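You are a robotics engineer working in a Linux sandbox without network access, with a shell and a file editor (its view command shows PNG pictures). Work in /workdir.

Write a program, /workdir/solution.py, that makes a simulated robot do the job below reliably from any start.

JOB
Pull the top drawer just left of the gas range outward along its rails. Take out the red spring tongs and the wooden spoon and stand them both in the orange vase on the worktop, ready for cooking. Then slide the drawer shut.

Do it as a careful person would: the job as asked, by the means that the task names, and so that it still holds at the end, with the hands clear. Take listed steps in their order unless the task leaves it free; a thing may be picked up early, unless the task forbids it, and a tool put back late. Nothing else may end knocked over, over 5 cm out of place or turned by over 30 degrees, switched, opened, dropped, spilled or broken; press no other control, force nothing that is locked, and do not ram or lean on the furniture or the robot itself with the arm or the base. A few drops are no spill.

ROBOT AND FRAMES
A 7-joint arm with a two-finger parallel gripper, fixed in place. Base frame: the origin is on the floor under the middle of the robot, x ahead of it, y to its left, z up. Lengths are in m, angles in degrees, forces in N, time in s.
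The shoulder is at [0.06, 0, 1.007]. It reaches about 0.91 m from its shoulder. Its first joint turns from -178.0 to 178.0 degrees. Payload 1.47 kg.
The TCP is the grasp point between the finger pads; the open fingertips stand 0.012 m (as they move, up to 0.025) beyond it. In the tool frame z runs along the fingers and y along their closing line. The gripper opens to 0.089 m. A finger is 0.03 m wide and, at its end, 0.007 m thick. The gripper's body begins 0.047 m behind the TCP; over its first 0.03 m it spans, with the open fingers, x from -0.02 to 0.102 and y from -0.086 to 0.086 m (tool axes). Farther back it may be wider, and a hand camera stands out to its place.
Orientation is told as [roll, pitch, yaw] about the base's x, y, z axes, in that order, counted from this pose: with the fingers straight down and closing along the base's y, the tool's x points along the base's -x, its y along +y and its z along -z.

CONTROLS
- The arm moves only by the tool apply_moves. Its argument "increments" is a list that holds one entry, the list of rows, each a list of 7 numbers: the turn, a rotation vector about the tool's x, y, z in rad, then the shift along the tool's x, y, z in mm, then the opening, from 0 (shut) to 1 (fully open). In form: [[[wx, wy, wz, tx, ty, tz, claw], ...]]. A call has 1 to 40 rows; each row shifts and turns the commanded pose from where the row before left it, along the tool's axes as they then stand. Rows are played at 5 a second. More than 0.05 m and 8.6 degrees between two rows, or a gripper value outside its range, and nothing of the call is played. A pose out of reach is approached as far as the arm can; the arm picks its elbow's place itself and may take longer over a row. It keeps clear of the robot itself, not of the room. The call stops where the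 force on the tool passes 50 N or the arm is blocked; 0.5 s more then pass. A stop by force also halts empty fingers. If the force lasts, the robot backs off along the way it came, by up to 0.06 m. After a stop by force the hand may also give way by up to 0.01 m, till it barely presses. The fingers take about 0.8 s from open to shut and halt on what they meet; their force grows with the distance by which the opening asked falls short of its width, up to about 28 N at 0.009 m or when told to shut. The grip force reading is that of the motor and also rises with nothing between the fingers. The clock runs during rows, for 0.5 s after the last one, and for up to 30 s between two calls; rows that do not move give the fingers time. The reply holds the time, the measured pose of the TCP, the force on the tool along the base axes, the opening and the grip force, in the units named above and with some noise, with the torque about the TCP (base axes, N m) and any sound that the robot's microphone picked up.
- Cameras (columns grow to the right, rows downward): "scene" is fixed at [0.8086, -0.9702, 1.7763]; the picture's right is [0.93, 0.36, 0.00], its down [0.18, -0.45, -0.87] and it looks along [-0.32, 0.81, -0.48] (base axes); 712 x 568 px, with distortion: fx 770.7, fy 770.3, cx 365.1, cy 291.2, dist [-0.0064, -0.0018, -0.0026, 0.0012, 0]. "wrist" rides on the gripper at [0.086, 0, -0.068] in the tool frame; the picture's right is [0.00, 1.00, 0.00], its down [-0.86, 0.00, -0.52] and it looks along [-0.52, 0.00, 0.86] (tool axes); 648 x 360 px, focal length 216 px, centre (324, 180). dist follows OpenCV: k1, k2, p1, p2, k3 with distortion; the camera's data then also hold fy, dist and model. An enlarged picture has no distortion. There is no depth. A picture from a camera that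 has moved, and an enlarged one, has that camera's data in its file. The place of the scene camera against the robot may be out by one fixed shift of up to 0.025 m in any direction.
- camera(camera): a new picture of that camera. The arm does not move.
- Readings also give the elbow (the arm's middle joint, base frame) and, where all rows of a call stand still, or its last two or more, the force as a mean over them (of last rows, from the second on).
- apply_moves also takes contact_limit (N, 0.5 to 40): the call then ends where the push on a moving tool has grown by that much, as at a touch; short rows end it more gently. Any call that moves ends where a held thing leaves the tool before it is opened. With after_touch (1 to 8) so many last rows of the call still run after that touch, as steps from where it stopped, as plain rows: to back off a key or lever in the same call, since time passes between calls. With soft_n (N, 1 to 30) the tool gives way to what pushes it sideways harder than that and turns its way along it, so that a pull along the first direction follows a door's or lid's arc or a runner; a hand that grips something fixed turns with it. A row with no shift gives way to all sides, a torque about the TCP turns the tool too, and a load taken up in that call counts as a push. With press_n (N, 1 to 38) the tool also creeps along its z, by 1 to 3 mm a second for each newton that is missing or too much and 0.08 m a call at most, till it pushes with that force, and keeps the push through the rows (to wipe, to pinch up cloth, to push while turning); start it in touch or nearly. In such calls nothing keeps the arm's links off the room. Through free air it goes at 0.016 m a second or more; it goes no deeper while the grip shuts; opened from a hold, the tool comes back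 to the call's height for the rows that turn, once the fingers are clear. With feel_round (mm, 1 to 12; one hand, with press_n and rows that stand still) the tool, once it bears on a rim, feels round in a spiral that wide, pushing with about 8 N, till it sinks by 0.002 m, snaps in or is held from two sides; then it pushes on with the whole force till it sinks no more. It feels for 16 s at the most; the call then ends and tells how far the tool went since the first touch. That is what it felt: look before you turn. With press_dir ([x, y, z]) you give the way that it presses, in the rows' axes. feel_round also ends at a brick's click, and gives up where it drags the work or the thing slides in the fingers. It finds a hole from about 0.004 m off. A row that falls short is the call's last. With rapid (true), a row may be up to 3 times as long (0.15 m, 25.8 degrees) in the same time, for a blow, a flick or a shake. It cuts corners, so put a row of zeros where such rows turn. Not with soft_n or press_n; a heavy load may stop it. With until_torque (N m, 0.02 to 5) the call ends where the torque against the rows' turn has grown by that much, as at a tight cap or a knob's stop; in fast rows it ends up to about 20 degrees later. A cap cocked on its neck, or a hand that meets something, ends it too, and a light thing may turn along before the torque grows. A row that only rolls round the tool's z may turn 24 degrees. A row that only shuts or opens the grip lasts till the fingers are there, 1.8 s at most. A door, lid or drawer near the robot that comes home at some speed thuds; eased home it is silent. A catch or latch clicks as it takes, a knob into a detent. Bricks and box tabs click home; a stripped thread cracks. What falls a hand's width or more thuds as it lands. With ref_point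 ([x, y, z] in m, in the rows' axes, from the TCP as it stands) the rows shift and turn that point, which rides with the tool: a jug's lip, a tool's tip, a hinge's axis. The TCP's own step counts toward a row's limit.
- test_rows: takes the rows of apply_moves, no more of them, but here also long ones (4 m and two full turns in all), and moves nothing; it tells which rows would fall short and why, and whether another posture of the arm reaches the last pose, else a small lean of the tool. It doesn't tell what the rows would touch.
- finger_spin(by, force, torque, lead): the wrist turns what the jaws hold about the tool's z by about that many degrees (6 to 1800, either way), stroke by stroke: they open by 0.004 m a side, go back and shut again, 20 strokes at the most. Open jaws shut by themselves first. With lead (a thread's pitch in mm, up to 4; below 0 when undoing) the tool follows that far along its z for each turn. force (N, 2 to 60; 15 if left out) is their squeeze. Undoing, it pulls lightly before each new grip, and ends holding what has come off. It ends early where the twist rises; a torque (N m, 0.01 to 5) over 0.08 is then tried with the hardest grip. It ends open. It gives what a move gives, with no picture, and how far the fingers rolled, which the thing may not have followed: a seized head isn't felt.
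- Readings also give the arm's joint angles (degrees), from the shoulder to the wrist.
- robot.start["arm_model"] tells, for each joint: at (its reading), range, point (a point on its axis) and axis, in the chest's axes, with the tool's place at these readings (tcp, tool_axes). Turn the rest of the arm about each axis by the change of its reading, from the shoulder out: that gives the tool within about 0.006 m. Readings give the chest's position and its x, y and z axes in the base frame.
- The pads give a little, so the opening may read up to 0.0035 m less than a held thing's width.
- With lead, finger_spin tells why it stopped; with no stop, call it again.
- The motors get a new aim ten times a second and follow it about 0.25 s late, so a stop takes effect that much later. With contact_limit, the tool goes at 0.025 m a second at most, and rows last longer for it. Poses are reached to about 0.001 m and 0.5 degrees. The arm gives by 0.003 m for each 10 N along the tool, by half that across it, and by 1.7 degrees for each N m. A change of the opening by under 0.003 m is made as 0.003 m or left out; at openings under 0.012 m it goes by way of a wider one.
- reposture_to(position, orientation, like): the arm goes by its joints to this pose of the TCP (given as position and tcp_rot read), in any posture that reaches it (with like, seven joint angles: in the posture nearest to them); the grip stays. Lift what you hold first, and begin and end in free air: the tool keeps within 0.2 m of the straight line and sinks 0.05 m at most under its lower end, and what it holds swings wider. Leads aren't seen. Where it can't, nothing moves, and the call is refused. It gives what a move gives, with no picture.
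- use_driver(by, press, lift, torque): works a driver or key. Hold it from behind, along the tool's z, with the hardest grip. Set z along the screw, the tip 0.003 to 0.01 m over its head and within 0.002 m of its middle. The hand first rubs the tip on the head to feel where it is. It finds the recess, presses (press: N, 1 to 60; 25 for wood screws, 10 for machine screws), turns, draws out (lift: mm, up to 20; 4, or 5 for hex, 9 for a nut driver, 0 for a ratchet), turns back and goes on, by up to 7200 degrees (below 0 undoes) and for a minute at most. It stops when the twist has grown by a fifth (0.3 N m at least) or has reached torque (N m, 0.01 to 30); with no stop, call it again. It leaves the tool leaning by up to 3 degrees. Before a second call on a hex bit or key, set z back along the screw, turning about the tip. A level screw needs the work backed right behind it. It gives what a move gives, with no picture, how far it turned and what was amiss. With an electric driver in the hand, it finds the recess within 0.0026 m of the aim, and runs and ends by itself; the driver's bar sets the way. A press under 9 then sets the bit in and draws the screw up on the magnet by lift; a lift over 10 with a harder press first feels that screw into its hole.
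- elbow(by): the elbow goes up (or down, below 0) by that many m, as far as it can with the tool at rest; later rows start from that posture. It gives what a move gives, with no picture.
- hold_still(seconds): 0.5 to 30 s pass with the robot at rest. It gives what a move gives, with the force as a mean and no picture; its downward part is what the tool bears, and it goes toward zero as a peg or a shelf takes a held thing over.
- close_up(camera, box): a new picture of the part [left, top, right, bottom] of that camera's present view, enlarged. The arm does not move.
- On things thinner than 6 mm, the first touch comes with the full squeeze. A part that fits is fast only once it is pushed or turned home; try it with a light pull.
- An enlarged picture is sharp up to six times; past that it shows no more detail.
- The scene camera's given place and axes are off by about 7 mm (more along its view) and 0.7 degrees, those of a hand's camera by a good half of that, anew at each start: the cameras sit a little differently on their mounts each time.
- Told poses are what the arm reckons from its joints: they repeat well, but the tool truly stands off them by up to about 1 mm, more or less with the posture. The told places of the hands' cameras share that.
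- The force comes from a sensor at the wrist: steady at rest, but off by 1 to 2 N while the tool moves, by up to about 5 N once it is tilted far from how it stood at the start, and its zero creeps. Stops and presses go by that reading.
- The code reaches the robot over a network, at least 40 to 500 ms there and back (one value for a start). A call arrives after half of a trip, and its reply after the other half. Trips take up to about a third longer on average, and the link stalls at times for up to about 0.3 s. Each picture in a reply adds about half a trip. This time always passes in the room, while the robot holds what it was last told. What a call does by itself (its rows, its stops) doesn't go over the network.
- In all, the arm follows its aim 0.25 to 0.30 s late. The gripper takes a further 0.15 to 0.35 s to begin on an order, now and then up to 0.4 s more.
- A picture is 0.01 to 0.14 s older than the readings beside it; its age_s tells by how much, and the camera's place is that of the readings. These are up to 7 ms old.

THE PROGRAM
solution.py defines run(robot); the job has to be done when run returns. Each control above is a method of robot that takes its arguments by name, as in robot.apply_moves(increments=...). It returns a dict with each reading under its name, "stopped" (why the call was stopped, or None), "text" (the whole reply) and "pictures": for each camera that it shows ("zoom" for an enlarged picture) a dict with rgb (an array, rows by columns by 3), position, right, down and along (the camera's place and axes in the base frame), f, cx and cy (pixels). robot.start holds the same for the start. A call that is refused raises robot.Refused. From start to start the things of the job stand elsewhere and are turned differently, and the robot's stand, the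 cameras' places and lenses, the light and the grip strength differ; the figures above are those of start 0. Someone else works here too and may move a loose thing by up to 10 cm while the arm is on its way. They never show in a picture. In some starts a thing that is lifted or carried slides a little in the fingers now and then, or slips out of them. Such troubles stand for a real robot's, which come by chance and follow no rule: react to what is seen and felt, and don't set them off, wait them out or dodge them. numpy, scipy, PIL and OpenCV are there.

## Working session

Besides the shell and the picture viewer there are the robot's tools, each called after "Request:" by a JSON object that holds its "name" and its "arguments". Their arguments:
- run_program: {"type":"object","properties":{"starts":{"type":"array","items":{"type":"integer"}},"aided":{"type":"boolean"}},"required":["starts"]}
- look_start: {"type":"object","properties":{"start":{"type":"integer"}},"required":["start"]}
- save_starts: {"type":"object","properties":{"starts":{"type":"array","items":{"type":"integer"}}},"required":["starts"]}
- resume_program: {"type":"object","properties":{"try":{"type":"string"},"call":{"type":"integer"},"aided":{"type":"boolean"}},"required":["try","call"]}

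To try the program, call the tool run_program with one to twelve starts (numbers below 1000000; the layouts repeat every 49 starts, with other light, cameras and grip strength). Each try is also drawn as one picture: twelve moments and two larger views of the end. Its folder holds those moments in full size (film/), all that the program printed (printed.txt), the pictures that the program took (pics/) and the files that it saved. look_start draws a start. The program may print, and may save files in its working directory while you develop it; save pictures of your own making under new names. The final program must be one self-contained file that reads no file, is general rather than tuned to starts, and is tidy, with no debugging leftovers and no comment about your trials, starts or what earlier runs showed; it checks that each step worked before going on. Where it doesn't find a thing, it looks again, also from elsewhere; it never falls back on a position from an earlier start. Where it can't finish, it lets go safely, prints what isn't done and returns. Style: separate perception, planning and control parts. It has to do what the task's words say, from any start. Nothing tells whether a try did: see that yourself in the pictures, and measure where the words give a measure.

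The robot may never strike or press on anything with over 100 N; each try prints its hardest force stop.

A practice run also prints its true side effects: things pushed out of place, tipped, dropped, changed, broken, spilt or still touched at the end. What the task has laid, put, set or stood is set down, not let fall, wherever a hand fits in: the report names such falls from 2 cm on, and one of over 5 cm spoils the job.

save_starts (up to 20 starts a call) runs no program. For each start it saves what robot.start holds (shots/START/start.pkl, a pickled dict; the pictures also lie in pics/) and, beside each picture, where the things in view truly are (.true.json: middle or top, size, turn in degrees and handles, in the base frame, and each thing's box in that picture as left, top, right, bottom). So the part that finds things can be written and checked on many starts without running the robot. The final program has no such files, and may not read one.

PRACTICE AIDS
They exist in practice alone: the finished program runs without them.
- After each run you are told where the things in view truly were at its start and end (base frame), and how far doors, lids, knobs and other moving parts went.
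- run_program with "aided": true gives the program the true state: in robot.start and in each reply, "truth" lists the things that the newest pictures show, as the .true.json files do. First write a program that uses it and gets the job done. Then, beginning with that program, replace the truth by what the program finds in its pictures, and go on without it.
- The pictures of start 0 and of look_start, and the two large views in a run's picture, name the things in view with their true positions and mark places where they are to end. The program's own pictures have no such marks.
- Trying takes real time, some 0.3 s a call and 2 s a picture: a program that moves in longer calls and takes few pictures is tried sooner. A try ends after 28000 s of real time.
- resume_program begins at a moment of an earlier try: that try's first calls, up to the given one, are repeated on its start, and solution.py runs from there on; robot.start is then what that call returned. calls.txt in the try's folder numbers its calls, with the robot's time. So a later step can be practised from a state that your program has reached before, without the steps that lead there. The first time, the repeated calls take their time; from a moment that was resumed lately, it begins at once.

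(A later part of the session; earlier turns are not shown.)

```bash
cd /workdir && cat src/00_head.py src/10_geometry.py src/20_models.py
```

```text
"""Opens the drawer left of the range, stands the tongs and the wooden spoon in the vase, and shuts the drawer.

The file goes from geometry and models through perception and planning to control.
"""

import warnings
from functools import cached_property, lru_cache
from itertools import islice, product
from typing import NamedTuple

import cv2
import numpy as np
from scipy import ndimage
from scipy.spatial.transform import Rotation


# ======================================================================
# Geometry
# ======================================================================

UP = np.array([0.0, 0.0, 1.0])
FINGERS_DOWN = np.diag([-1.0, 1.0, -1.0])
FAR = 0.12


class Trouble(Exception):
    """A step of the job could not be done."""


class Mishap(Exception):
    """Something did not go as planned; the step can be tried again."""


def unit(vector):
    vector = np.asarray(vector, float)
    return vector / np.linalg.norm(vector, axis=-1, keepdims=True)


def turn(rotation_vector):
    return Rotation.from_rotvec(rotation_vector).as_matrix()


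def turn_between(first, second):
    """Rotation vector, in base axes, that carries one set of axes into the other."""
    return Rotation.from_matrix(second @ first.T).as_rotvec()


def heading(angle):
    return np.array([np.cos(angle), np.sin(angle), 0.0])


def tool_axes(z, x):
    """Axes with the fingers along z and the camera side as near to x as can be."""
    z = unit(z)
    x = unit(np.asarray(x, float) - z * (z @ x))
    return np.column_stack([x, np.cross(z, x), z])


class Pose(NamedTuple):
    p: np.ndarray
    R: np.ndarray

    def shifted(self, shift):
        return Pose(self.p + shift, self.R)

    def backed(self, distance):
        return Pose(self.p - distance * self.R[:, 2], self.R)

    def to_base(self, points):
        return np.asarray(points) @ self.R.T + self.p

    def to_local(self, points):
        return (np.asarray(points) - self.p) @ self.R

    def carry(self, pose):
        """A pose that is told in this frame, told in the base frame."""
        return Pose(self.to_base(pose.p), self.R @ pose.R)

    def inverse(self):
        return Pose(-self.p @ self.R, self.R.T)

    def place(self, spheres):
        return np.column_stack([self.to_base(spheres[:, :3]), spheres[:, 3]])


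def stacked(poses):
    """The positions and the axes of a list of poses, or of a list of such lists, as two arrays."""
    parts = poses if isinstance(poses[0], Pose) else [stacked(path) for path in poses]
    return np.array([part[0] for part in parts]), np.array([part[1] for part in parts])


def between(first, second, count):
    """Evenly spaced poses after the first, up to and including the second."""
    shares = np.arange(1, count + 1) / count
    turns = turn(shares[:, None] * turn_between(first.R, second.R))
    return [Pose(first.p + share * (second.p - first.p), rotation @ first.R)
            for share, rotation in zip(shares, turns)]


def subdivide(poses, step=0.03, angle=8.0):
    """The same path with no step longer than the given shift and turn."""
    path = [poses[0]]
    for first, second in zip(poses, poses[1:]):
        length = np.linalg.norm(second.p - first.p) / step
        swing = np.degrees(np.linalg.norm(turn_between(first.R, second.R))) / angle
        path += between(first, second, int(max(1, np.ceil(max(length, swing) - 1e-6))))
    return path


def beads(start, end, radius, spacing=0.9):
    """Spheres, as rows of x, y, z and radius, that fill a rod."""
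    start, end = np.asarray(start, float), np.asarray(end, float)
    count = int(np.ceil(np.linalg.norm(end - start) / (spacing * radius))) + 1
    return np.column_stack([np.linspace(start, end, count), np.full(count, radius)])


def box_gaps(points, boxes):
    """Signed distance from each point to the nearest box, up to FAR; boxes are (low, high) corners."""
    nearest = np.full(points.shape[:-1], FAR, np.float32)
    axes = [np.ascontiguousarray(points[..., i], np.float32) for i in range(3)]
    least, most = np.array([(axis.min() - FAR, axis.max() + FAR) for axis in axes]).T
    for low, high in np.asarray(boxes, np.float32):
        if (low > most).any() or (high < least).any():
            continue
        x, y, z = (np.maximum(low[i] - axes[i], axes[i] - high[i]) for i in range(3))
        inside = np.minimum(np.maximum(np.maximum(x, y), z), 0)
        outside = np.sqrt(np.maximum(x, 0) ** 2 + np.maximum(y, 0) ** 2 + np.maximum(z, 0) ** 2)
        np.minimum(nearest, inside + outside, out=nearest)
    return nearest


def sphere_gaps(points, others, radii):
    """Distance from each point to the nearest of the other spheres."""
    points, others = points.astype(np.float32), others.astype(np.float32)
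    squares = ((points ** 2).sum(-1)[..., :, None] + (others ** 2).sum(-1)[..., None, :]
               - 2 * points @ np.swapaxes(others, -1, -2))
    return (np.sqrt(np.maximum(squares, 0)) - radii.astype(np.float32)).min(-1)


# ======================================================================
# Models of the robot and the kitchen
# ======================================================================

FULL_OPENING = 0.089
WRIST_REACH = 0.645
CAMERA_PLACE = np.array([0.086, 0.0, -0.068])
WRIST_AXES = np.array([[0.0, -0.856, -0.517], [1.0, 0.0, 0.0], [0.0, -0.517, 0.856]])
WRIST_FOCAL, WRIST_SIZE = 216.0, (648, 360)

# Shapes of the links, from the shoulder, with all joints at zero.
LINK_SHAPES = [
    beads((0, 0, -0.23), (0, 0, -0.11), 0.058),
    beads((0, 0, -0.06), (0, 0, 0), 0.058),
    np.vstack([beads((0, 0.07, 0), (0, 0.07, 0.12), 0.055), beads((0, 0.02, 0.14), (0, 0, 0.17), 0.055)]),
    beads((0.01, 0.01, 0.22), (0.052, 0.02, 0.293), 0.057),
    np.vstack([beads((0.052, -0.06, 0.293), (-0.025, -0.05, 0.37), 0.053),
               beads((-0.025, -0.02, 0.40), (-0.025, 0, 0.46), 0.050)]),
    np.vstack([beads((-0.025, 0, 0.49), (-0.025, -0.02, 0.53), 0.044),
               beads((-0.025, -0.045, 0.56), (-0.025, -0.055, 0.635), 0.044)]),
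    np.vstack([beads((-0.025, 0, 0.635), (-0.06, 0, 0.645), 0.046),
               beads((-0.101, 0, 0.625), (-0.101, 0, 0.71), 0.044)]),
]
STAND_BOXES = [((-0.145, -0.125, 0.69), (0.162, 0.215, 0.742)), ((-0.09, -0.09, 0.0), (0.09, 0.09, 0.70))]
ARM_COLUMN = np.array([0.06, 0.0, 0.066])
MAST = np.vstack([beads((-0.094, 0.17, 0.75), (-0.094, 0.17, 1.48), 0.034),
                  beads((-0.085, 0.115, 1.525), (-0.065, 0.215, 1.525), 0.06)])


def fingertip_reach(width):
    """How far the fingertips stand beyond the TCP at this opening."""
    return np.sqrt(0.055 ** 2 - (width / 2 - 0.009) ** 2) - 0.0295


@lru_cache(maxsize=None)
def hand_shape(width):
    """The gripper and its camera as spheres in the tool frame."""
    half, tip = width / 2, fingertip_reach(width)
    swing = np.arcsin((half - 0.009) / 0.055) + np.radians(21)
    parts = [beads((0, -0.026, -0.072), (0, 0.026, -0.072), 0.029),
             beads((0, -0.017, -0.10), (0, 0.017, -0.10), 0.038),
             beads((0, -0.008, -0.135), (0, 0.008, -0.135), 0.042),
             beads((-0.041, 0, -0.088), (-0.041, 0, -0.104), 0.023),
             beads((0.045, 0, -0.108), (0.075, 0, -0.086), 0.011, 1.5),
             [[0.091, 0, -0.077, 0.022], [0, -0.052, -0.163, 0.013]]]
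    for side in (-1, 1):
        for x in (-0.01, 0.01):
            parts.append(beads((x, side * (half + 0.0035), tip - 0.005),
                               (x, side * (half + 0.007), tip - 0.034), 0.005, 2.0))
        parts.append([[0, side * (half + 0.012), tip - 0.045, 0.012],
                      [0, side * (half + 0.024), tip - 0.060, 0.011],
                      [0, side * (0.035 + 0.0515 * np.sin(swing)), 0.0515 * np.cos(swing) - 0.091, 0.010]])
    return np.vstack(parts)


class Arm:
    """Kinematics; every method takes many postures at once, in radians."""

    def __init__(self, start):
        model = start["arm_model"]
        chest = Pose(np.array(start["chest position"]), np.array(start["chest axes"]).T)
        self.limits = np.radians(model["range"])
        self._define(chest.to_base(model["point"]), unit(np.array(model["axis"]) @ chest.R.T),
                     Pose(chest.to_base(model["tcp"]), chest.R @ np.array(model["tool_axes"]).T))
        upright = -np.radians(model["at"])[None]
        points, axes, tcp, frame = self._chain(upright)[:4]
        self._define(points[0], axes[0], Pose(tcp[0], frame[0]))
        self.shoulder = self.points[0]
        self.radii = np.concatenate([shape[:, 3] for shape in LINK_SHAPES])
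        self.link_of = np.concatenate([np.full(len(shape), i) for i, shape in enumerate(LINK_SHAPES)])

    def _define(self, points, axes, tool):
        self.points, self.axes, self.tool = points, axes, tool
        self.cross = np.array([np.cross(np.eye(3), axis) for axis in axes])
        self.cross2 = self.cross @ self.cross

    def _chain(self, q):
        rotation, shift = np.broadcast_to(np.eye(3), (len(q), 3, 3)), np.zeros((len(q), 3))
        points, axes, links = [], [], []
        sines, versines = np.sin(q)[..., None, None], 1 - np.cos(q)[..., None, None]
        for i in range(7):
            links.append((rotation, shift))
            points.append(rotation @ self.points[i] + shift)
            axes.append(rotation @ self.axes[i])
            rotation = rotation @ (np.eye(3) + sines[:, i] * self.cross[i] + versines[:, i] * self.cross2[i])
            shift = points[i] - rotation @ self.points[i]
        return np.stack(points, 1), np.stack(axes, 1), rotation @ self.tool.p + shift, rotation @ self.tool.R, links

    def tool_at(self, q):
        return self._chain(np.atleast_2d(q))[2:4]

    def pose_at(self, q):
        tcp, frame = self.tool_at(q)
        return Pose(tcp[0], frame[0])

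    def shape_at(self, q):
        """Centres of the links' spheres, with the tool's position and axes."""
        _, _, tcp, frame, links = self._chain(q)
        centres = [(shape[:, :3] + self.shoulder) @ rotation.transpose(0, 2, 1) + shift[:, None]
                   for shape, (rotation, shift) in zip(LINK_SHAPES, links)]
        return np.concatenate(centres, 1), tcp, frame

    def may_reach(self, pose):
        """A quick test that rules out poses which would put the wrist too far from the shoulder."""
        wrist, shoulder = self.tool.to_local(self.points[5]), pose.to_local(self.shoulder)
        return np.hypot(np.hypot(*shoulder[:2]) - np.hypot(*wrist[:2]), shoulder[2] - wrist[2]) < WRIST_REACH

    def margin(self, q):
        """Distance to the nearest joint limit."""
        return np.minimum(q - self.limits[:, 0], self.limits[:, 1] - q).min(-1)

    def solve(self, p, R, q, rounds, margin=0.0):
        """Least-motion inverse kinematics from the postures q; also tells which ones arrived."""
        q = np.array(q, float)
        for round_ in range(rounds + 1):
            points, axes, tcp, frame, _ = self._chain(q)
            twist = 0.5 * np.cross(frame, np.broadcast_to(R, frame.shape), axis=1).sum(2)
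            facing = np.einsum("...ij,...ij->...", frame, R) > 1
            twist[~facing] = unit(twist[~facing] + 1e-6)
            error = np.concatenate([p - tcp, 0.3 * twist], 1)
            size = np.linalg.norm(error, axis=1)
            if round_ == rounds or size.max() < 2e-4:
                return q, size < 1.5e-3
            jacobian = np.concatenate([np.cross(axes, tcp[:, None] - points), 0.3 * axes], 2)
            normal = jacobian.transpose(0, 2, 1) @ jacobian + 5e-5 * np.eye(6)
            change = (jacobian @ np.linalg.solve(normal, error[..., None]))[..., 0]
            change *= np.minimum(1, 0.5 / (np.abs(change).max(1, keepdims=True) + 1e-9))
            q = np.clip(q + change, self.limits[:, 0] + margin, self.limits[:, 1] - margin)

    def track(self, p, R, q):
        """The postures that the arm takes along tool paths p[path, step], and where it keeps up."""
        postures, kept = [], []
        for step in range(p.shape[1]):
            reached, arrived = self.solve(p[:, step], R[:, step], q, 3)
            kept.append(arrived & (np.abs(reached - q).max(1) < 0.45))
            postures.append(reached)
            q = reached
        return np.stack(postures, 1), np.stack(kept, 1)


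# The kitchen's furniture is told in its own axes: u into the worktop, v to the left and z up,
# from the point on the floor under the middle of the shut drawer's handle.
WORKTOP_Z = 0.914
WORKTOP_EDGE_U = 0.008
WORKTOP_END_V = -0.213
PLINTH_Z = 0.10
BAR_Z, BAR_RADIUS, BAR_HALF = 0.788, 0.006, 0.096
FRONT_U, FRONT_TOP_Z, FRONT_HALF = (0.035, 0.052), 0.870, 0.212
TRAY_U, TRAY_HALF, TRAY_FLOOR_Z, TRAY_TOP_Z = 0.064, 0.168, 0.732, 0.838
DRAWER_TRAVEL = 0.40

FURNITURE = {
    "cupboards": ((0.030, -0.22, 0.0), (0.70, 0.90, 0.70)),
    "neighbouring drawer": ((0.030, 0.185, 0.0), (0.70, 0.90, 0.89)),
    "worktop": ((0.008, -0.215, 0.880), (0.70, 1.50, 0.914)),
    "door handles": ((-0.010, 0.14, 0.48), (0.04, 0.29, 0.70)),
    "gloves over the edge": ((-0.060, 0.31, 0.77), (0.20, 0.62, 0.945)),
    "side run of cupboards": ((-1.60, 0.80, 0.0), (0.70, 1.50, 0.96)),
    "range": ((-0.020, -1.00, 0.0), (0.70, -0.215, 0.955)),
    "oven handle": ((-0.095, -1.00, 0.72), (0.0, -0.225, 0.82)),
    "burner knobs": ((-0.060, -1.00, 0.82), (0.0, -0.28, 0.91)),
    "back guard": ((0.540, -1.00, 0.9), (0.70, -0.215, 1.22)),
    "wall": ((0.650, -1.00, 0.9), (0.90, 1.50, 2.4)),
    "kettle": ((0.440, 0.40, 0.9), (0.66, 0.70, 1.21)),
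    "wall cupboards": ((0.333, -0.22, 1.370), (0.70, 1.50, 2.4)),
    "wall cupboard handles": ((0.295, 0.18, 1.40), (0.34, 0.70, 1.65)),
    "hood": ((0.110, -1.00, 1.455), (0.70, -0.20, 2.4)),
}
DRAWER_PARTS = {
    "bar": [((-BAR_RADIUS, -BAR_HALF, BAR_Z - BAR_RADIUS), (BAR_RADIUS, BAR_HALF, BAR_Z + BAR_RADIUS))],
    "front": [((FRONT_U[0], -FRONT_HALF, 0.71), (FRONT_U[1], FRONT_HALF, FRONT_TOP_Z))],
    "walls": [((FRONT_U[1], -0.181, 0.72), (TRAY_U, 0.181, TRAY_TOP_Z)),
              ((FRONT_U[1], TRAY_HALF, 0.72), (0.58, 0.181, TRAY_TOP_Z)),
              ((FRONT_U[1], -0.181, 0.72), (0.58, -TRAY_HALF, TRAY_TOP_Z))],
    "floor": [((FRONT_U[1], -0.181, 0.715), (0.58, 0.181, TRAY_FLOOR_Z))],
}

VASE_HEIGHT = 0.171
VASE_TOP_Z = WORKTOP_Z + VASE_HEIGHT
VASE_PROFILE = np.array([(0.0, 0.037), (0.02, 0.050), (0.04, 0.059), (0.06, 0.0625), (0.08, 0.058), (0.10, 0.0485),
                         (0.12, 0.039), (0.138, 0.034), (0.155, 0.037), (0.171, 0.042)])
VASE_NECK_Z, VASE_FLOOR_Z = WORKTOP_Z + 0.138, WORKTOP_Z + 0.005


class Kind(NamedTuple):
    """A utensil, told from its thin end: x runs toward its head and z is up as it lies.

    Its axis lies at the height rest, and passes the vase's neck at the distance prop from its middle.
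    """
    name: str
    length: float
    rest: float
    prop: float
    balance: float
    shape: np.ndarray


TONGS_SPLAY = 0.108


def tongs_spread(x):
    """How far each arm of the open tongs stands from their middle."""
    return 0.0035 + TONGS_SPLAY * x


def tongs_shape():
    parts = [[[0.008, 0, 0, 0.008], [0.0225, 0, 0, 0.011]]]
    for side, (first, last, half) in product((-1, 1), ((0.04, 0.228, 0.006), (0.238, 0.276, 0.011))):
        parts += [beads((first, side * tongs_spread(first), z), (last, side * tongs_spread(last), z), 0.004, 4.0)
                  for z in (-half, half)]
    return np.vstack(parts)


SPOON = Kind("wooden spoon", 0.299, 0.007, 0.023, 0.18, np.vstack(
    [beads((0.006, 0, 0), (0.22, 0, 0), 0.006, 2.0)]
    + [[0.257 + 0.034 * np.cos(angle), 0.016 * np.sin(angle), 0.001, 0.008] for angle in np.arange(12) * np.pi / 6]))
TONGS = Kind("tongs", 0.281, 0.015, 0.013, 0.13, tongs_shape())
TURNER = Kind("turner", 0.327, 0.010, 0.024, 0.15, np.vstack(
    [beads((0.01, 0, 0), (0.115, 0, 0), 0.010, 1.5), beads((0.125, 0, 0.002), (0.23, 0, 0.002), 0.006, 2.5)]
    + [beads((0.24, y, -0.002), (0.32, y, -0.002), 0.008, 2.5) for y in (-0.03, -0.01, 0.01, 0.03)]))


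class Thing(NamedTuple):
    """A utensil at its place; level and support are those of one that lies."""
    kind: Kind
    pose: Pose

    @classmethod
    def lying(cls, kind, middle, angle, level):
        axes = turn(angle * UP)
        return cls(kind, Pose(np.array([middle[0], middle[1], level + kind.rest]) - kind.length / 2 * axes[:, 0], axes))

    @property
    def level(self):
        return self.pose.p[2] - self.kind.rest

    @property
    def support(self):
        return "worktop" if self.level > TRAY_TOP_Z else "floor"

    @property
    def ends(self):
        return self.pose.to_base([(0, 0, 0), (self.kind.length, 0, 0)])

    @property
    def spheres(self):
        return self.pose.place(self.kind.shape)


class Kitchen:
    """Where the furniture stands, how far the drawer is out and what else is in the way."""

    def __init__(self, place, vase, doubt=0.0):
        self.vase, self.doubt = vase, doubt
        self.pull = 0.0
        self.lying, self.standing = {}, {}
        self.snags = np.zeros((0, 4))
        self.move_to(place)

    def move_to(self, place):
        """Sets the place of the furniture: x, y and angle."""
        self.place, self.angle = np.array(place), place[2]
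        self.u, self.v = heading(self.angle), heading(self.angle + np.pi / 2)
        self.frame = Pose(np.array([place[0], place[1], 0.0]), np.column_stack([self.u, self.v, UP]))

    def move_vase(self, vase):
        """Sets the vase's place and takes along what stands in it."""
        shift, self.vase = vase - self.vase, vase
        self.standing = {name: Thing(thing.kind, thing.pose.shifted(shift)) for name, thing in self.standing.items()}
        self.snags = self.snags + [*shift, 0]

    def at(self, u, v, z):
        return self.frame.to_base([u, v, z])

    def vase_gaps(self, points):
        """Distance to the vase, taken as solid."""
        out = np.linalg.norm(points[..., :2] - self.vase[:2], axis=-1)
        height = points[..., 2] - WORKTOP_Z
        levels = np.linspace(0, VASE_HEIGHT, 10)
        radii = np.interp(levels, *VASE_PROFILE.T)
        gaps = np.hypot(np.maximum(out[..., None] - radii, 0), height[..., None] - levels).min(-1)
        return np.where(height < VASE_HEIGHT, np.minimum(gaps, out - np.interp(height, *VASE_PROFILE.T)), gaps)

    def gaps(self, points, pull=None, ignore=()):
        """Distance from points[posture, sphere] to the nearest thing that is not to be touched."""
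        local = self.frame.to_local(points)
        gaps = box_gaps(local, [box for name, box in FURNITURE.items() if name not in ignore])
        local[..., 0] += np.reshape(self.pull if pull is None else pull, (-1, 1))
        boxes = [box for name, part in DRAWER_PARTS.items() if name not in ignore for box in part]
        gaps = np.minimum(gaps, box_gaps(local, boxes))
        if "vase" not in ignore:
            near = np.linalg.norm(points[..., :2] - self.vase[:2], axis=-1) < 0.17
            gaps[near] = np.minimum(gaps[near], self.vase_gaps(points[near]))
        for name, thing in {**self.lying, **self.standing}.items():
            if name not in ignore:
                spheres = thing.spheres
                near = ((points > spheres[:, :3].min(0) - 0.07) & (points < spheres[:, :3].max(0) + 0.07)).all(-1)
                gaps[near] = np.minimum(gaps[near], sphere_gaps(points[near], spheres[:, :3], spheres[:, 3]))
        return gaps - self.doubt * (gaps < FAR)
```

```bash
cd /workdir && cat src/47_utensil_plans.py
```

```text
# ======================================================================
# Planning: the utensils
# ======================================================================

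FINGERTIP_GAP = 0.001
PLAIN_COST = 7.0
HOVER_STEP = 3


class Grip(NamedTuple):
    """The tool's pose in a lying utensil's frame, and the utensil's pose in the tool's frame once it is held."""
    tool: Pose
    held: Pose
    opening: float
    width: float
    firm: bool
    cost: float

    def loaded_shape(self, kind):
        return np.vstack([hand_shape(self.width), self.held.place(kind.shape)])


class Move(NamedTuple):
    """Taking a utensil up and putting it down.

    With no place to be laid, it is stood in the vase; with no way to carry it, it is dragged.
    """
    grip: Grip
    pick: Visit
    carry: list
    put: Visit
    laid: Thing


def holds(kind, place):
    """Where the jaws can close at this place along a utensil: offset, angle, opening, width and firmness.

    The pads lie flat on one arm of the tongs, but meet both arms together only with their edges.
    """
    if kind is SPOON:
        return [(0.0, 0.0, 0.026, 0.012, True)] if place < 0.21 else []
    spread = tongs_spread(place)
    if spread < 0.013:
        return [(0.0, 0.0, 2 * spread + 0.02, 0.018, False)]
    return [(side * spread, side * TONGS_SPLAY, min(0.006 + spread, 0.024), 0.005, True) for side in (-1, 1)]


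def utensil_grips(kind, places):
    """Grips from above: tilted along the utensil, rolled about it, and with the camera on either side."""
    grips = []
    for place, tilt, side, roll in product(places, np.radians([0, -10, 10, -20, 20, -30, 30, -42, 42]), (-1, 1),
                                           np.radians([0, -12, 12, -24, 24])):
        for offset, angle, opening, width, firm in holds(kind, place):
            upright = tool_axes([-np.sin(tilt), 0, -np.cos(tilt)], [side, 0, 0])
            square, axes = turn(angle * UP) @ upright, turn(angle * UP) @ turn([roll, 0, 0]) @ upright
            corners = np.array([(x, y * (span / 2 + 0.007), fingertip_reach(span))
                                for x in (-0.015, 0.015) for y in (-1, 1) for span in (opening, width)]) @ axes.T
            depth = max(FINGERTIP_GAP - kind.rest - corners[:, 2].min(), 0.003) / -axes[2, 2]
            bite = (fingertip_reach(width) - depth) * np.cos(tilt) + 0.015 * abs(np.sin(tilt))
            if bite > 0.003:
                contact, lever = np.array([place, offset, 0]), abs(place - kind.balance)
                cost = (0.06 * tilt ** 2 / kind.rest + 4 * abs(roll) + 5 * lever + 30 * max(lever - 0.08, 0)
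                        + 300 * max(0.006 - bite, 0) + 2 * (not firm))
                grips.append(Grip(Pose(contact - depth * axes[:, 2], axes),
                                  Pose(contact - depth * square[:, 2], square).inverse(), opening, width, firm, cost))
    return sorted(grips, key=lambda grip: grip.cost)


def way_up(motion, thing, tool, shape, loaded):
    """A clear way from a grip on a lying utensil into free air, with its cost, or None.

    The tool rises a little, may then draw forward or aside and raise the near end, and climbs out.
    """
    kitchen = motion.kitchen
    ends = thing.ends
    far_end = ends[np.argmax(ends @ kitchen.u)]
    inward = -np.sign(kitchen.frame.to_local(tool.p)[1]) * kitchen.v
    choices = np.array(list(product((0.035, 0.016), (0, 0.03, 0.06, 0.09, 0.12, 0.16), (0, 0.025),
                                    np.radians((0, 18, 36) if loaded else (0,)), (0, 0.45, 1.0))))
    plainness = choices @ [-10, 3, 8, 1.0, 0.3] + 0.35
    rising, drawing, climbing = (np.clip((np.arange(13) - first) / count, 0, 1)[:, None]
                                 for first, count in ((0, 2), (2, 4), (6, 6)))
    top = WORKTOP_Z + (0.06 if loaded else 0.0)
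    ignore = (thing.kind.name, thing.support)
    start_gap = min(motion.path_gap([tool], shape, ignore=ignore), 0.008)
    best = None
    for batch in np.array_split(np.argsort(plainness), len(choices) // 12):
        if best and best[1] < plainness[batch[0]]:
            break
        rise, forward, aside, pitch, slant = choices[batch].T[..., None, None]
        turns = turn((drawing * pitch * kitchen.v).reshape(-1, 3)).reshape(len(batch), -1, 3, 3)
        climb = np.maximum(top - thing.level - rise, 0.06) * (1 if loaded else 0.7)
        p = (far_end + turns @ (tool.p - far_end) + rising * rise * UP
             + drawing * (aside * inward - forward * kitchen.u) + climbing * climb * (UP - slant * kitchen.u))
        R = turns @ tool.R
        gaps = motion.hand_gaps(p.reshape(-1, 3), R.reshape(-1, 3, 3), shape, ignore=ignore).reshape(len(batch), -1)
        needs = np.minimum(start_gap - 0.002 + 0.0015 * np.maximum(np.arange(13) - 3, 0), 0.007)
        needs[-1] = 0.02
        costs = plainness[batch] + 80 * np.maximum(0.02 - gaps[:, 4:].min(1), 0) + 1e3 * (gaps < needs).any(1)
        k = int(np.argmin(costs))
        if costs[k] < (best[1] if best else 1e3):
            best = [Pose(*pose) for pose in zip(p[k], R[k])], costs[k]
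    return best


def grip_gap(motion, thing, grip):
    """Clearance of the open hand at a grip, or a negative number if it cannot get there."""
    kitchen, tool = motion.kitchen, thing.pose.carry(grip.tool)
    if not motion.arm.may_reach(tool):
        return -1.0
    shape = hand_shape(grip.opening)
    points = tool.to_base(shape[:, :3])
    lowest = (points[:, 2] - shape[:, 3]).min() - thing.level
    own = (sphere_gaps(points, thing.spheres[:, :3], thing.spheres[:, 3]) - shape[:, 3]).min()
    if lowest < -0.002 or own < 0.001 or (points[shape[:, 2] < -0.03, 2] < thing.level + 0.03).any():
        return -1.0
    return (kitchen.gaps(points[None], ignore=(thing.kind.name, thing.support)) - shape[:, 3]).min()


def ground_visits(motion, thing, grip, taking):
    """Ways to take a lying utensil up, or to lay it down, with this grip."""
    gap = grip_gap(motion, thing, grip)
    if gap < 0.003:
        return []
    tool, empty, loaded = thing.pose.carry(grip.tool), hand_shape(grip.opening), grip.loaded_shape(thing.kind)
    empty_way = way_up(motion, thing, tool, empty, False)
    loaded_way = empty_way and way_up(motion, thing, tool, loaded, True)
    if not loaded_way:
        return []
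    cost = 120 * max(0.012 - gap, 0) + empty_way[1] + loaded_way[1]
    if taking:
        return motion.visits([empty_way[0][::-1]], [loaded_way[0]], empty, loaded, [cost], 24)
    return motion.visits([loaded_way[0][::-1]], [empty_way[0]], loaded, empty, [cost], 24)


def room_in_vase(kitchen, facing):
    """Where a utensil is to pass the vase's neck, where its foot passes the belly and where that is to stand.

    It is to lean away from the hand, and to keep clear of what is in the vase already.
    """
    neck, belly, floor = (np.array([*kitchen.vase[:2], z]) for z in (VASE_NECK_Z, VASE_FLOOR_Z + 0.04, VASE_FLOOR_Z))
    if not kitchen.standing:
        return neck + 0.008 * facing, belly - 0.003 * facing, floor - 0.008 * facing
    others = np.vstack([kitchen.snags] + [thing.spheres for thing in kitchen.standing.values()])
    bearings = [heading(angle) for angle in np.arange(16) * np.pi / 8]
    passing, standing = np.array(list(product(bearings, bearings))).transpose(1, 0, 2)
    necks, bellies, feet = neck + 0.014 * passing, belly + 0.034 * standing, floor + 0.027 * standing
    reaches = np.arange(0, 0.19, 0.01)[:, None, None]
    lines = np.concatenate([tips + reaches * unit(necks - tips) for tips in (bellies, feet)])
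    gaps = sphere_gaps(lines, others[:, :3], others[:, 3]).min(0)
    lean = necks - feet
    best = np.argmax(np.minimum(gaps, 0.022) + 0.25 * np.minimum(lean @ facing, 0.01)
                     - 0.1 * np.linalg.norm(lean[:, :2], axis=1))
    return necks[best], bellies[best], feet[best]


def standing_way(facing, entry_lean, neck, belly, foot):
    """A utensil's poses from beside the vase's mouth, thin end first through its neck, to its floor."""
    entry, inner = unit(UP + entry_lean), unit(neck - belly)

    def along(axis, reach):
        back = unit(axis * (axis @ facing) - facing)
        return Pose(neck + reach * axis, np.column_stack([axis, np.cross(back, axis), back]))

    hover = along(entry, (VASE_TOP_Z + 0.025 - VASE_NECK_Z) / entry[2])
    way = [hover.shifted(-back * facing) for back in (0.09, 0.06, 0.03)] + [hover, along(entry, 0.025), along(entry, -0.01)]
    way += [along(unit(entry + share * (inner - entry)), -0.01 - share * (np.linalg.norm(neck - belly) - 0.01))
            for share in (1 / 3, 2 / 3, 1)]
    return way + [along(unit(neck - foot), -np.linalg.norm(neck - foot))]


def release_opening(kind, grip):
    """How wide the fingers let go in the vase: wide enough for the spoon's bowl not to catch on them."""
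    return 0.06 if kind is SPOON else grip.opening


def vase_visits(motion, kind, grip):
    """Ways to stand a held utensil in the vase, beside what stands there already and in the scene camera's sight."""
    kitchen = motion.kitchen
    hand, opened, loaded = hand_shape(grip.width), hand_shape(release_opening(kind, grip)), grip.loaded_shape(kind)
    outward = unit((kitchen.vase - motion.arm.shoulder) * [1, 1, 0])
    tool = grip.held.inverse()
    ways_in, ways_out, costs = [], [], []
    for swing in np.radians(np.arange(-100, 101, 20)):
        facing = turn(swing * UP) @ outward
        room = room_in_vase(kitchen, facing)
        for lean in (0.0, 0.25, 0.5):
            way = [pose.carry(tool) for pose in standing_way(facing, -lean * unit(outward + kitchen.u), *room)]
            away = [way[-1].shifted(0.3 * max(back - 0.05, 0) * UP - back * facing) for back in (0, 0.025, 0.05, 0.08, 0.11)]
            gap = min(motion.path_gap(way, hand), motion.path_gap(away, opened),
                      motion.path_gap(way, loaded, ignore=("vase", "worktop", *kitchen.standing)) - 0.01,
                      motion.path_gap(way[:HOVER_STEP + 1], loaded) + 0.002)
            if gap > 0.003:
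                ways_in.append(way)
                ways_out.append(away)
                costs.append(100 * max(0.012 - gap, 0) + 1.5 * lean + 0.3 * swing ** 2)
    visits = motion.visits(ways_in, ways_out, loaded, opened, costs, 6) if ways_in else []
    if not visits:
        return []
    watched = kitchen.vase + np.arange(0.03, 0.3, 0.04)[:, None] * UP
    hidden = motion.hidden_share(np.array([visit.postures[HOVER_STEP] for visit in visits]), hand, watched)
    return sorted((visit._replace(cost=visit.cost + 1.5 * share) for visit, share in zip(visits, hidden)),
                  key=lambda visit: visit.cost)


def exposure(motion, way, kind, grip):
    """How far a carried utensil travels where neither the drawer nor the worktop would catch it."""
    kitchen = motion.kitchen
    q = np.concatenate([np.linspace(first, second, 8) for first, second in zip(way, way[1:])])
    p, R = motion.arm.tool_at(q)
    u, v, z = kitchen.frame.to_local(p + R @ grip.held.to_base([kind.balance, 0, 0])).T
    caught = (u > 0.1 - kitchen.pull) & (v > -0.16) & (v < np.where(u > 0.03, 0.3, 0.16)) & (z < 1.35)
    return (np.linalg.norm(np.diff([u, v, z]), axis=0) * ~caught[1:]).sum()


def best_move(motion, now, kind, choices, laid=None):
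    """The cheapest of (grip, picks, puts) between which a clear way exists, or None."""
    pairs = [(grip.cost + pick.cost + put.cost + 0.6 * np.linalg.norm(pick.last - put.first)
              + 0.1 * np.linalg.norm(pick.first - now), grip, pick, put)
             for grip, picks, puts in choices for pick in picks[:12] for put in puts[:40]]
    best = None
    for cost, grip, pick, put in sorted(pairs, key=lambda pair: pair[0])[:10]:
        if best and best[0] < cost:
            break
        carry = motion.route(pick.last, put.first, grip.loaded_shape(kind))
        if carry:
            detour = np.linalg.norm(np.diff(carry, axis=0), axis=1).sum() - np.linalg.norm(pick.last - put.first)
            cost += 0.6 * detour + 4 * exposure(motion, carry, kind, grip)
            if not best or cost < best[0]:
                best = cost, Move(grip, pick, carry, put, laid)
    return best


def lying_gap(kitchen, thing):
    spheres = thing.spheres
    return (kitchen.gaps(spheres[None, :, :3], ignore=(thing.kind.name, thing.support)) - spheres[:, 3]).min()


def places_in_front(kitchen, thing):
    """Places at the drawer's front to which a utensil can be dragged along its floor, the freest first."""
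    if thing.support != "floor":
        return []
    straight = kitchen.angle + np.pi * (thing.pose.R[:, 0] @ kitchen.u < 0)
    middle = thing.ends.mean(0)
    places = []
    for aside in (0, -0.015, 0.015, -0.03, 0.03, 0.045):
        v = kitchen.frame.to_local(middle)[1] + aside
        goal = kitchen.at(TRAY_U + 0.02 + thing.kind.length / 2 - kitchen.pull, v, middle[2])
        laid = Thing.lying(thing.kind, goal, straight, thing.level)
        gaps = [lying_gap(kitchen, Thing(thing.kind, pose)) for pose in between(thing.pose, laid.pose, 5)]
        gain = (middle - goal) @ kitchen.u + (abs(v - aside) > 0.11) * (abs(v - aside) - abs(v))
        if gain > 0.028 and min(gaps) > min(lying_gap(kitchen, thing), 0.006) - 0.002:
            places.append((4 * abs(aside) + 12 * max(abs(v) - 0.07, 0) + 40 * max(0.025 - gaps[-1], 0), laid))
    return sorted(places, key=lambda place: place[0])


def drag_move(motion, thing, grip, laid):
    """The cost and the move that drag a utensil along the drawer's floor, or None."""
    gap = min(grip_gap(motion, thing, grip), grip_gap(motion, laid, grip))
    if gap < 0.003:
        return None
    shape = hand_shape(grip.opening)
    first, last = thing.pose.carry(grip.tool), laid.pose.carry(grip.tool)
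    drag = [first, *between(first, last, 7)]
    coming, going = way_up(motion, thing, first, shape, False), way_up(motion, laid, last, shape, False)
    if not (coming and going) or motion.path_gap(drag, shape, ignore=(thing.kind.name, "floor")) < 0.003:
        return None
    cost = 120 * max(0.012 - gap, 0) + coming[1] + going[1] + grip.cost
    visits = motion.visits([coming[0][::-1]], [drag + going[0]], shape, shape, [cost], 24)
    if not visits:
        return None
    return visits[0].cost, Move(grip, visits[0]._replace(way_out=drag), None, visits[0]._replace(way_out=going[0]), laid)


def places_on_worktop(motion, thing):
    """Free places on the worktop to lay a utensil, the handiest first."""
    kitchen, kind = motion.kitchen, thing.kind
    along = thing.pose.R[:, 0]
    places = []
    for u, v, angle in product((0.05, 0.09, 0.13, 0.19, 0.25), np.arange(-0.15, 0.26, 0.05), np.arange(12) * np.pi / 6):
        laid = Thing.lying(kind, kitchen.at(u, v, 0), kitchen.angle + angle, WORKTOP_Z)
        foot, head = kitchen.frame.to_local(laid.ends)[:, 0]
        gap = lying_gap(kitchen, laid)
        if gap > 0.025 and head > 0.045 and foot > (-0.05 if kind is SPOON else 0.03):
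            reach = np.linalg.norm(laid.ends.mean(0) - motion.arm.shoulder)
            places.append((8 * max(reach - 0.5, 0) + 0.4 * (1 - along @ laid.pose.R[:, 0]) + 25 * max(0.07 - gap, 0)
                           + 15 * max(0.03 - foot, 0), laid))
    return sorted(places, key=lambda place: place[0])


class UtensilPlanner:
    """Plans how one utensil gets into the vase: at once, or after it is laid where it can be gripped better."""

    def __init__(self, motion, kind):
        self.motion, self.kind = motion, kind
        self.standing_grips = utensil_grips(kind, (0.19, 0.20) if kind is SPOON else (0.195, 0.215, 0.25))
        self.dragging_grips = utensil_grips(kind, np.arange(0.015, 0.26, 0.02))
        self.laying_grips = [grip for grip in self.dragging_grips if grip.firm]
        self.stands = {}

    def _stands(self, grip):
        key = tuple(np.round([*grip.held.p, *grip.held.R[:, 0]], 2))
        if key not in self.stands:
            self.stands[key] = vase_visits(self.motion, self.kind, grip)
        return self.stands[key]

    def _picks(self, thing, grips):
        """The grips that can take the utensil as it lies, each with its ways to do so."""
        for grip in grips:
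            picks = ground_visits(self.motion, thing, grip, True)
            if picks:
                yield grip, picks

    def _standing_choices(self, thing, enough, grips):
        choices = ((grip, picks, self._stands(grip)) for grip, picks in self._picks(thing, grips))
        return list(islice((choice for choice in choices if choice[2]), enough))

    def direct(self, now, thing):
        """The cost and the move that stand the utensil in the vase, or None."""
        return best_move(self.motion, now, self.kind, self._standing_choices(thing, 10, self.standing_grips))

    def _standing_cost(self, laid):
        """Roughly what it costs to stand the utensil in the vase once it lies at this place."""
        plain = [grip for grip in self.standing_grips if abs(grip.tool.R[1, 2]) < 0.1 and grip.cost < 3]
        return min((grip.cost + picks[0].cost + stands[0].cost
                    for grip, picks, stands in self._standing_choices(laid, 2, plain)), default=np.inf)

    def drag(self, thing):
        """The cost and the move that drag the utensil to the drawer's front, or None."""
        for _, laid in places_in_front(self.motion.kitchen, thing)[:2]:
            moves = filter(None, (drag_move(self.motion, thing, grip, laid) for grip in self.dragging_grips))
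            move = min(islice(moves, 5), key=lambda move: move[0], default=None)
            if move:
                return move
        return None

    def relay(self, now, thing):
        """The cost and the move that lay the utensil on the worktop for a fresh grip, or None."""
        takes = list(islice(self._picks(thing, self.laying_grips), 6))
        if not takes:
            return None
        moves = []
        for cost, laid in places_on_worktop(self.motion, thing):
            if all(grip_gap(self.motion, laid, grip) < 0.003 for grip, _ in takes):
                continue
            cost += self._standing_cost(laid)
            if cost == np.inf:
                continue
            choices = [(grip, picks, ground_visits(self.motion, laid, grip, False)) for grip, picks in takes]
            move = best_move(self.motion, now, self.kind, choices, laid)
            if move:
                moves.append((cost + move[0], move[1]))
                if len(moves) == 3:
                    break
        return min(moves, key=lambda move: move[0], default=None)

    def shun(self, grip):
        """Makes a grip that has failed less likely to be chosen again."""
        for grips in (self.standing_grips, self.dragging_grips, self.laying_grips):
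            grips[:] = sorted((other._replace(cost=other.cost + 2) if other.tool is grip.tool else other for other in grips),
                              key=lambda other: other.cost)

    def next_move(self, now, thing):
        """The plainest sure move: into the vase, else forward in the drawer, else onto the worktop."""
        self.stands.clear()
        direct = self.direct(now, thing)
        if direct and direct[0] < PLAIN_COST:
            return direct[1]
        drag = self.drag(thing)
        if drag and not (direct and direct[0] < drag[0] + 2):
            return drag[1]
        relay = self.relay(now, thing) if thing.support == "floor" or not direct else None
        return min(filter(None, (direct, relay)), key=lambda option: option[0], default=(0, None))[1]


def stand_held(motion, now, kind, grip):
    """The move that stands a utensil in the vase which is in the hand already, or None."""
    move = best_move(motion, now, kind, [(grip, [Visit(now[None], [], [], 0)], vase_visits(motion, kind, grip))])
    return move and move[1]


def lay_held(motion, now, thing, grip):
    """The move that lays a utensil on the worktop which is in the hand already, or None."""
    tips = grip.tool.place(hand_shape(grip.opening))
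    rise = max(-thing.kind.rest - (tips[:, 2] - tips[:, 3]).min(), 0)
    for _, place in places_on_worktop(motion, thing)[:60]:
        laid = Thing(thing.kind, place.pose.shifted(rise * UP))
        move = best_move(motion, now, thing.kind,
                         [(grip, [Visit(now[None], [], [], 0)], ground_visits(motion, laid, grip, False))], laid)
        if move:
            return move[1]
    return None
```

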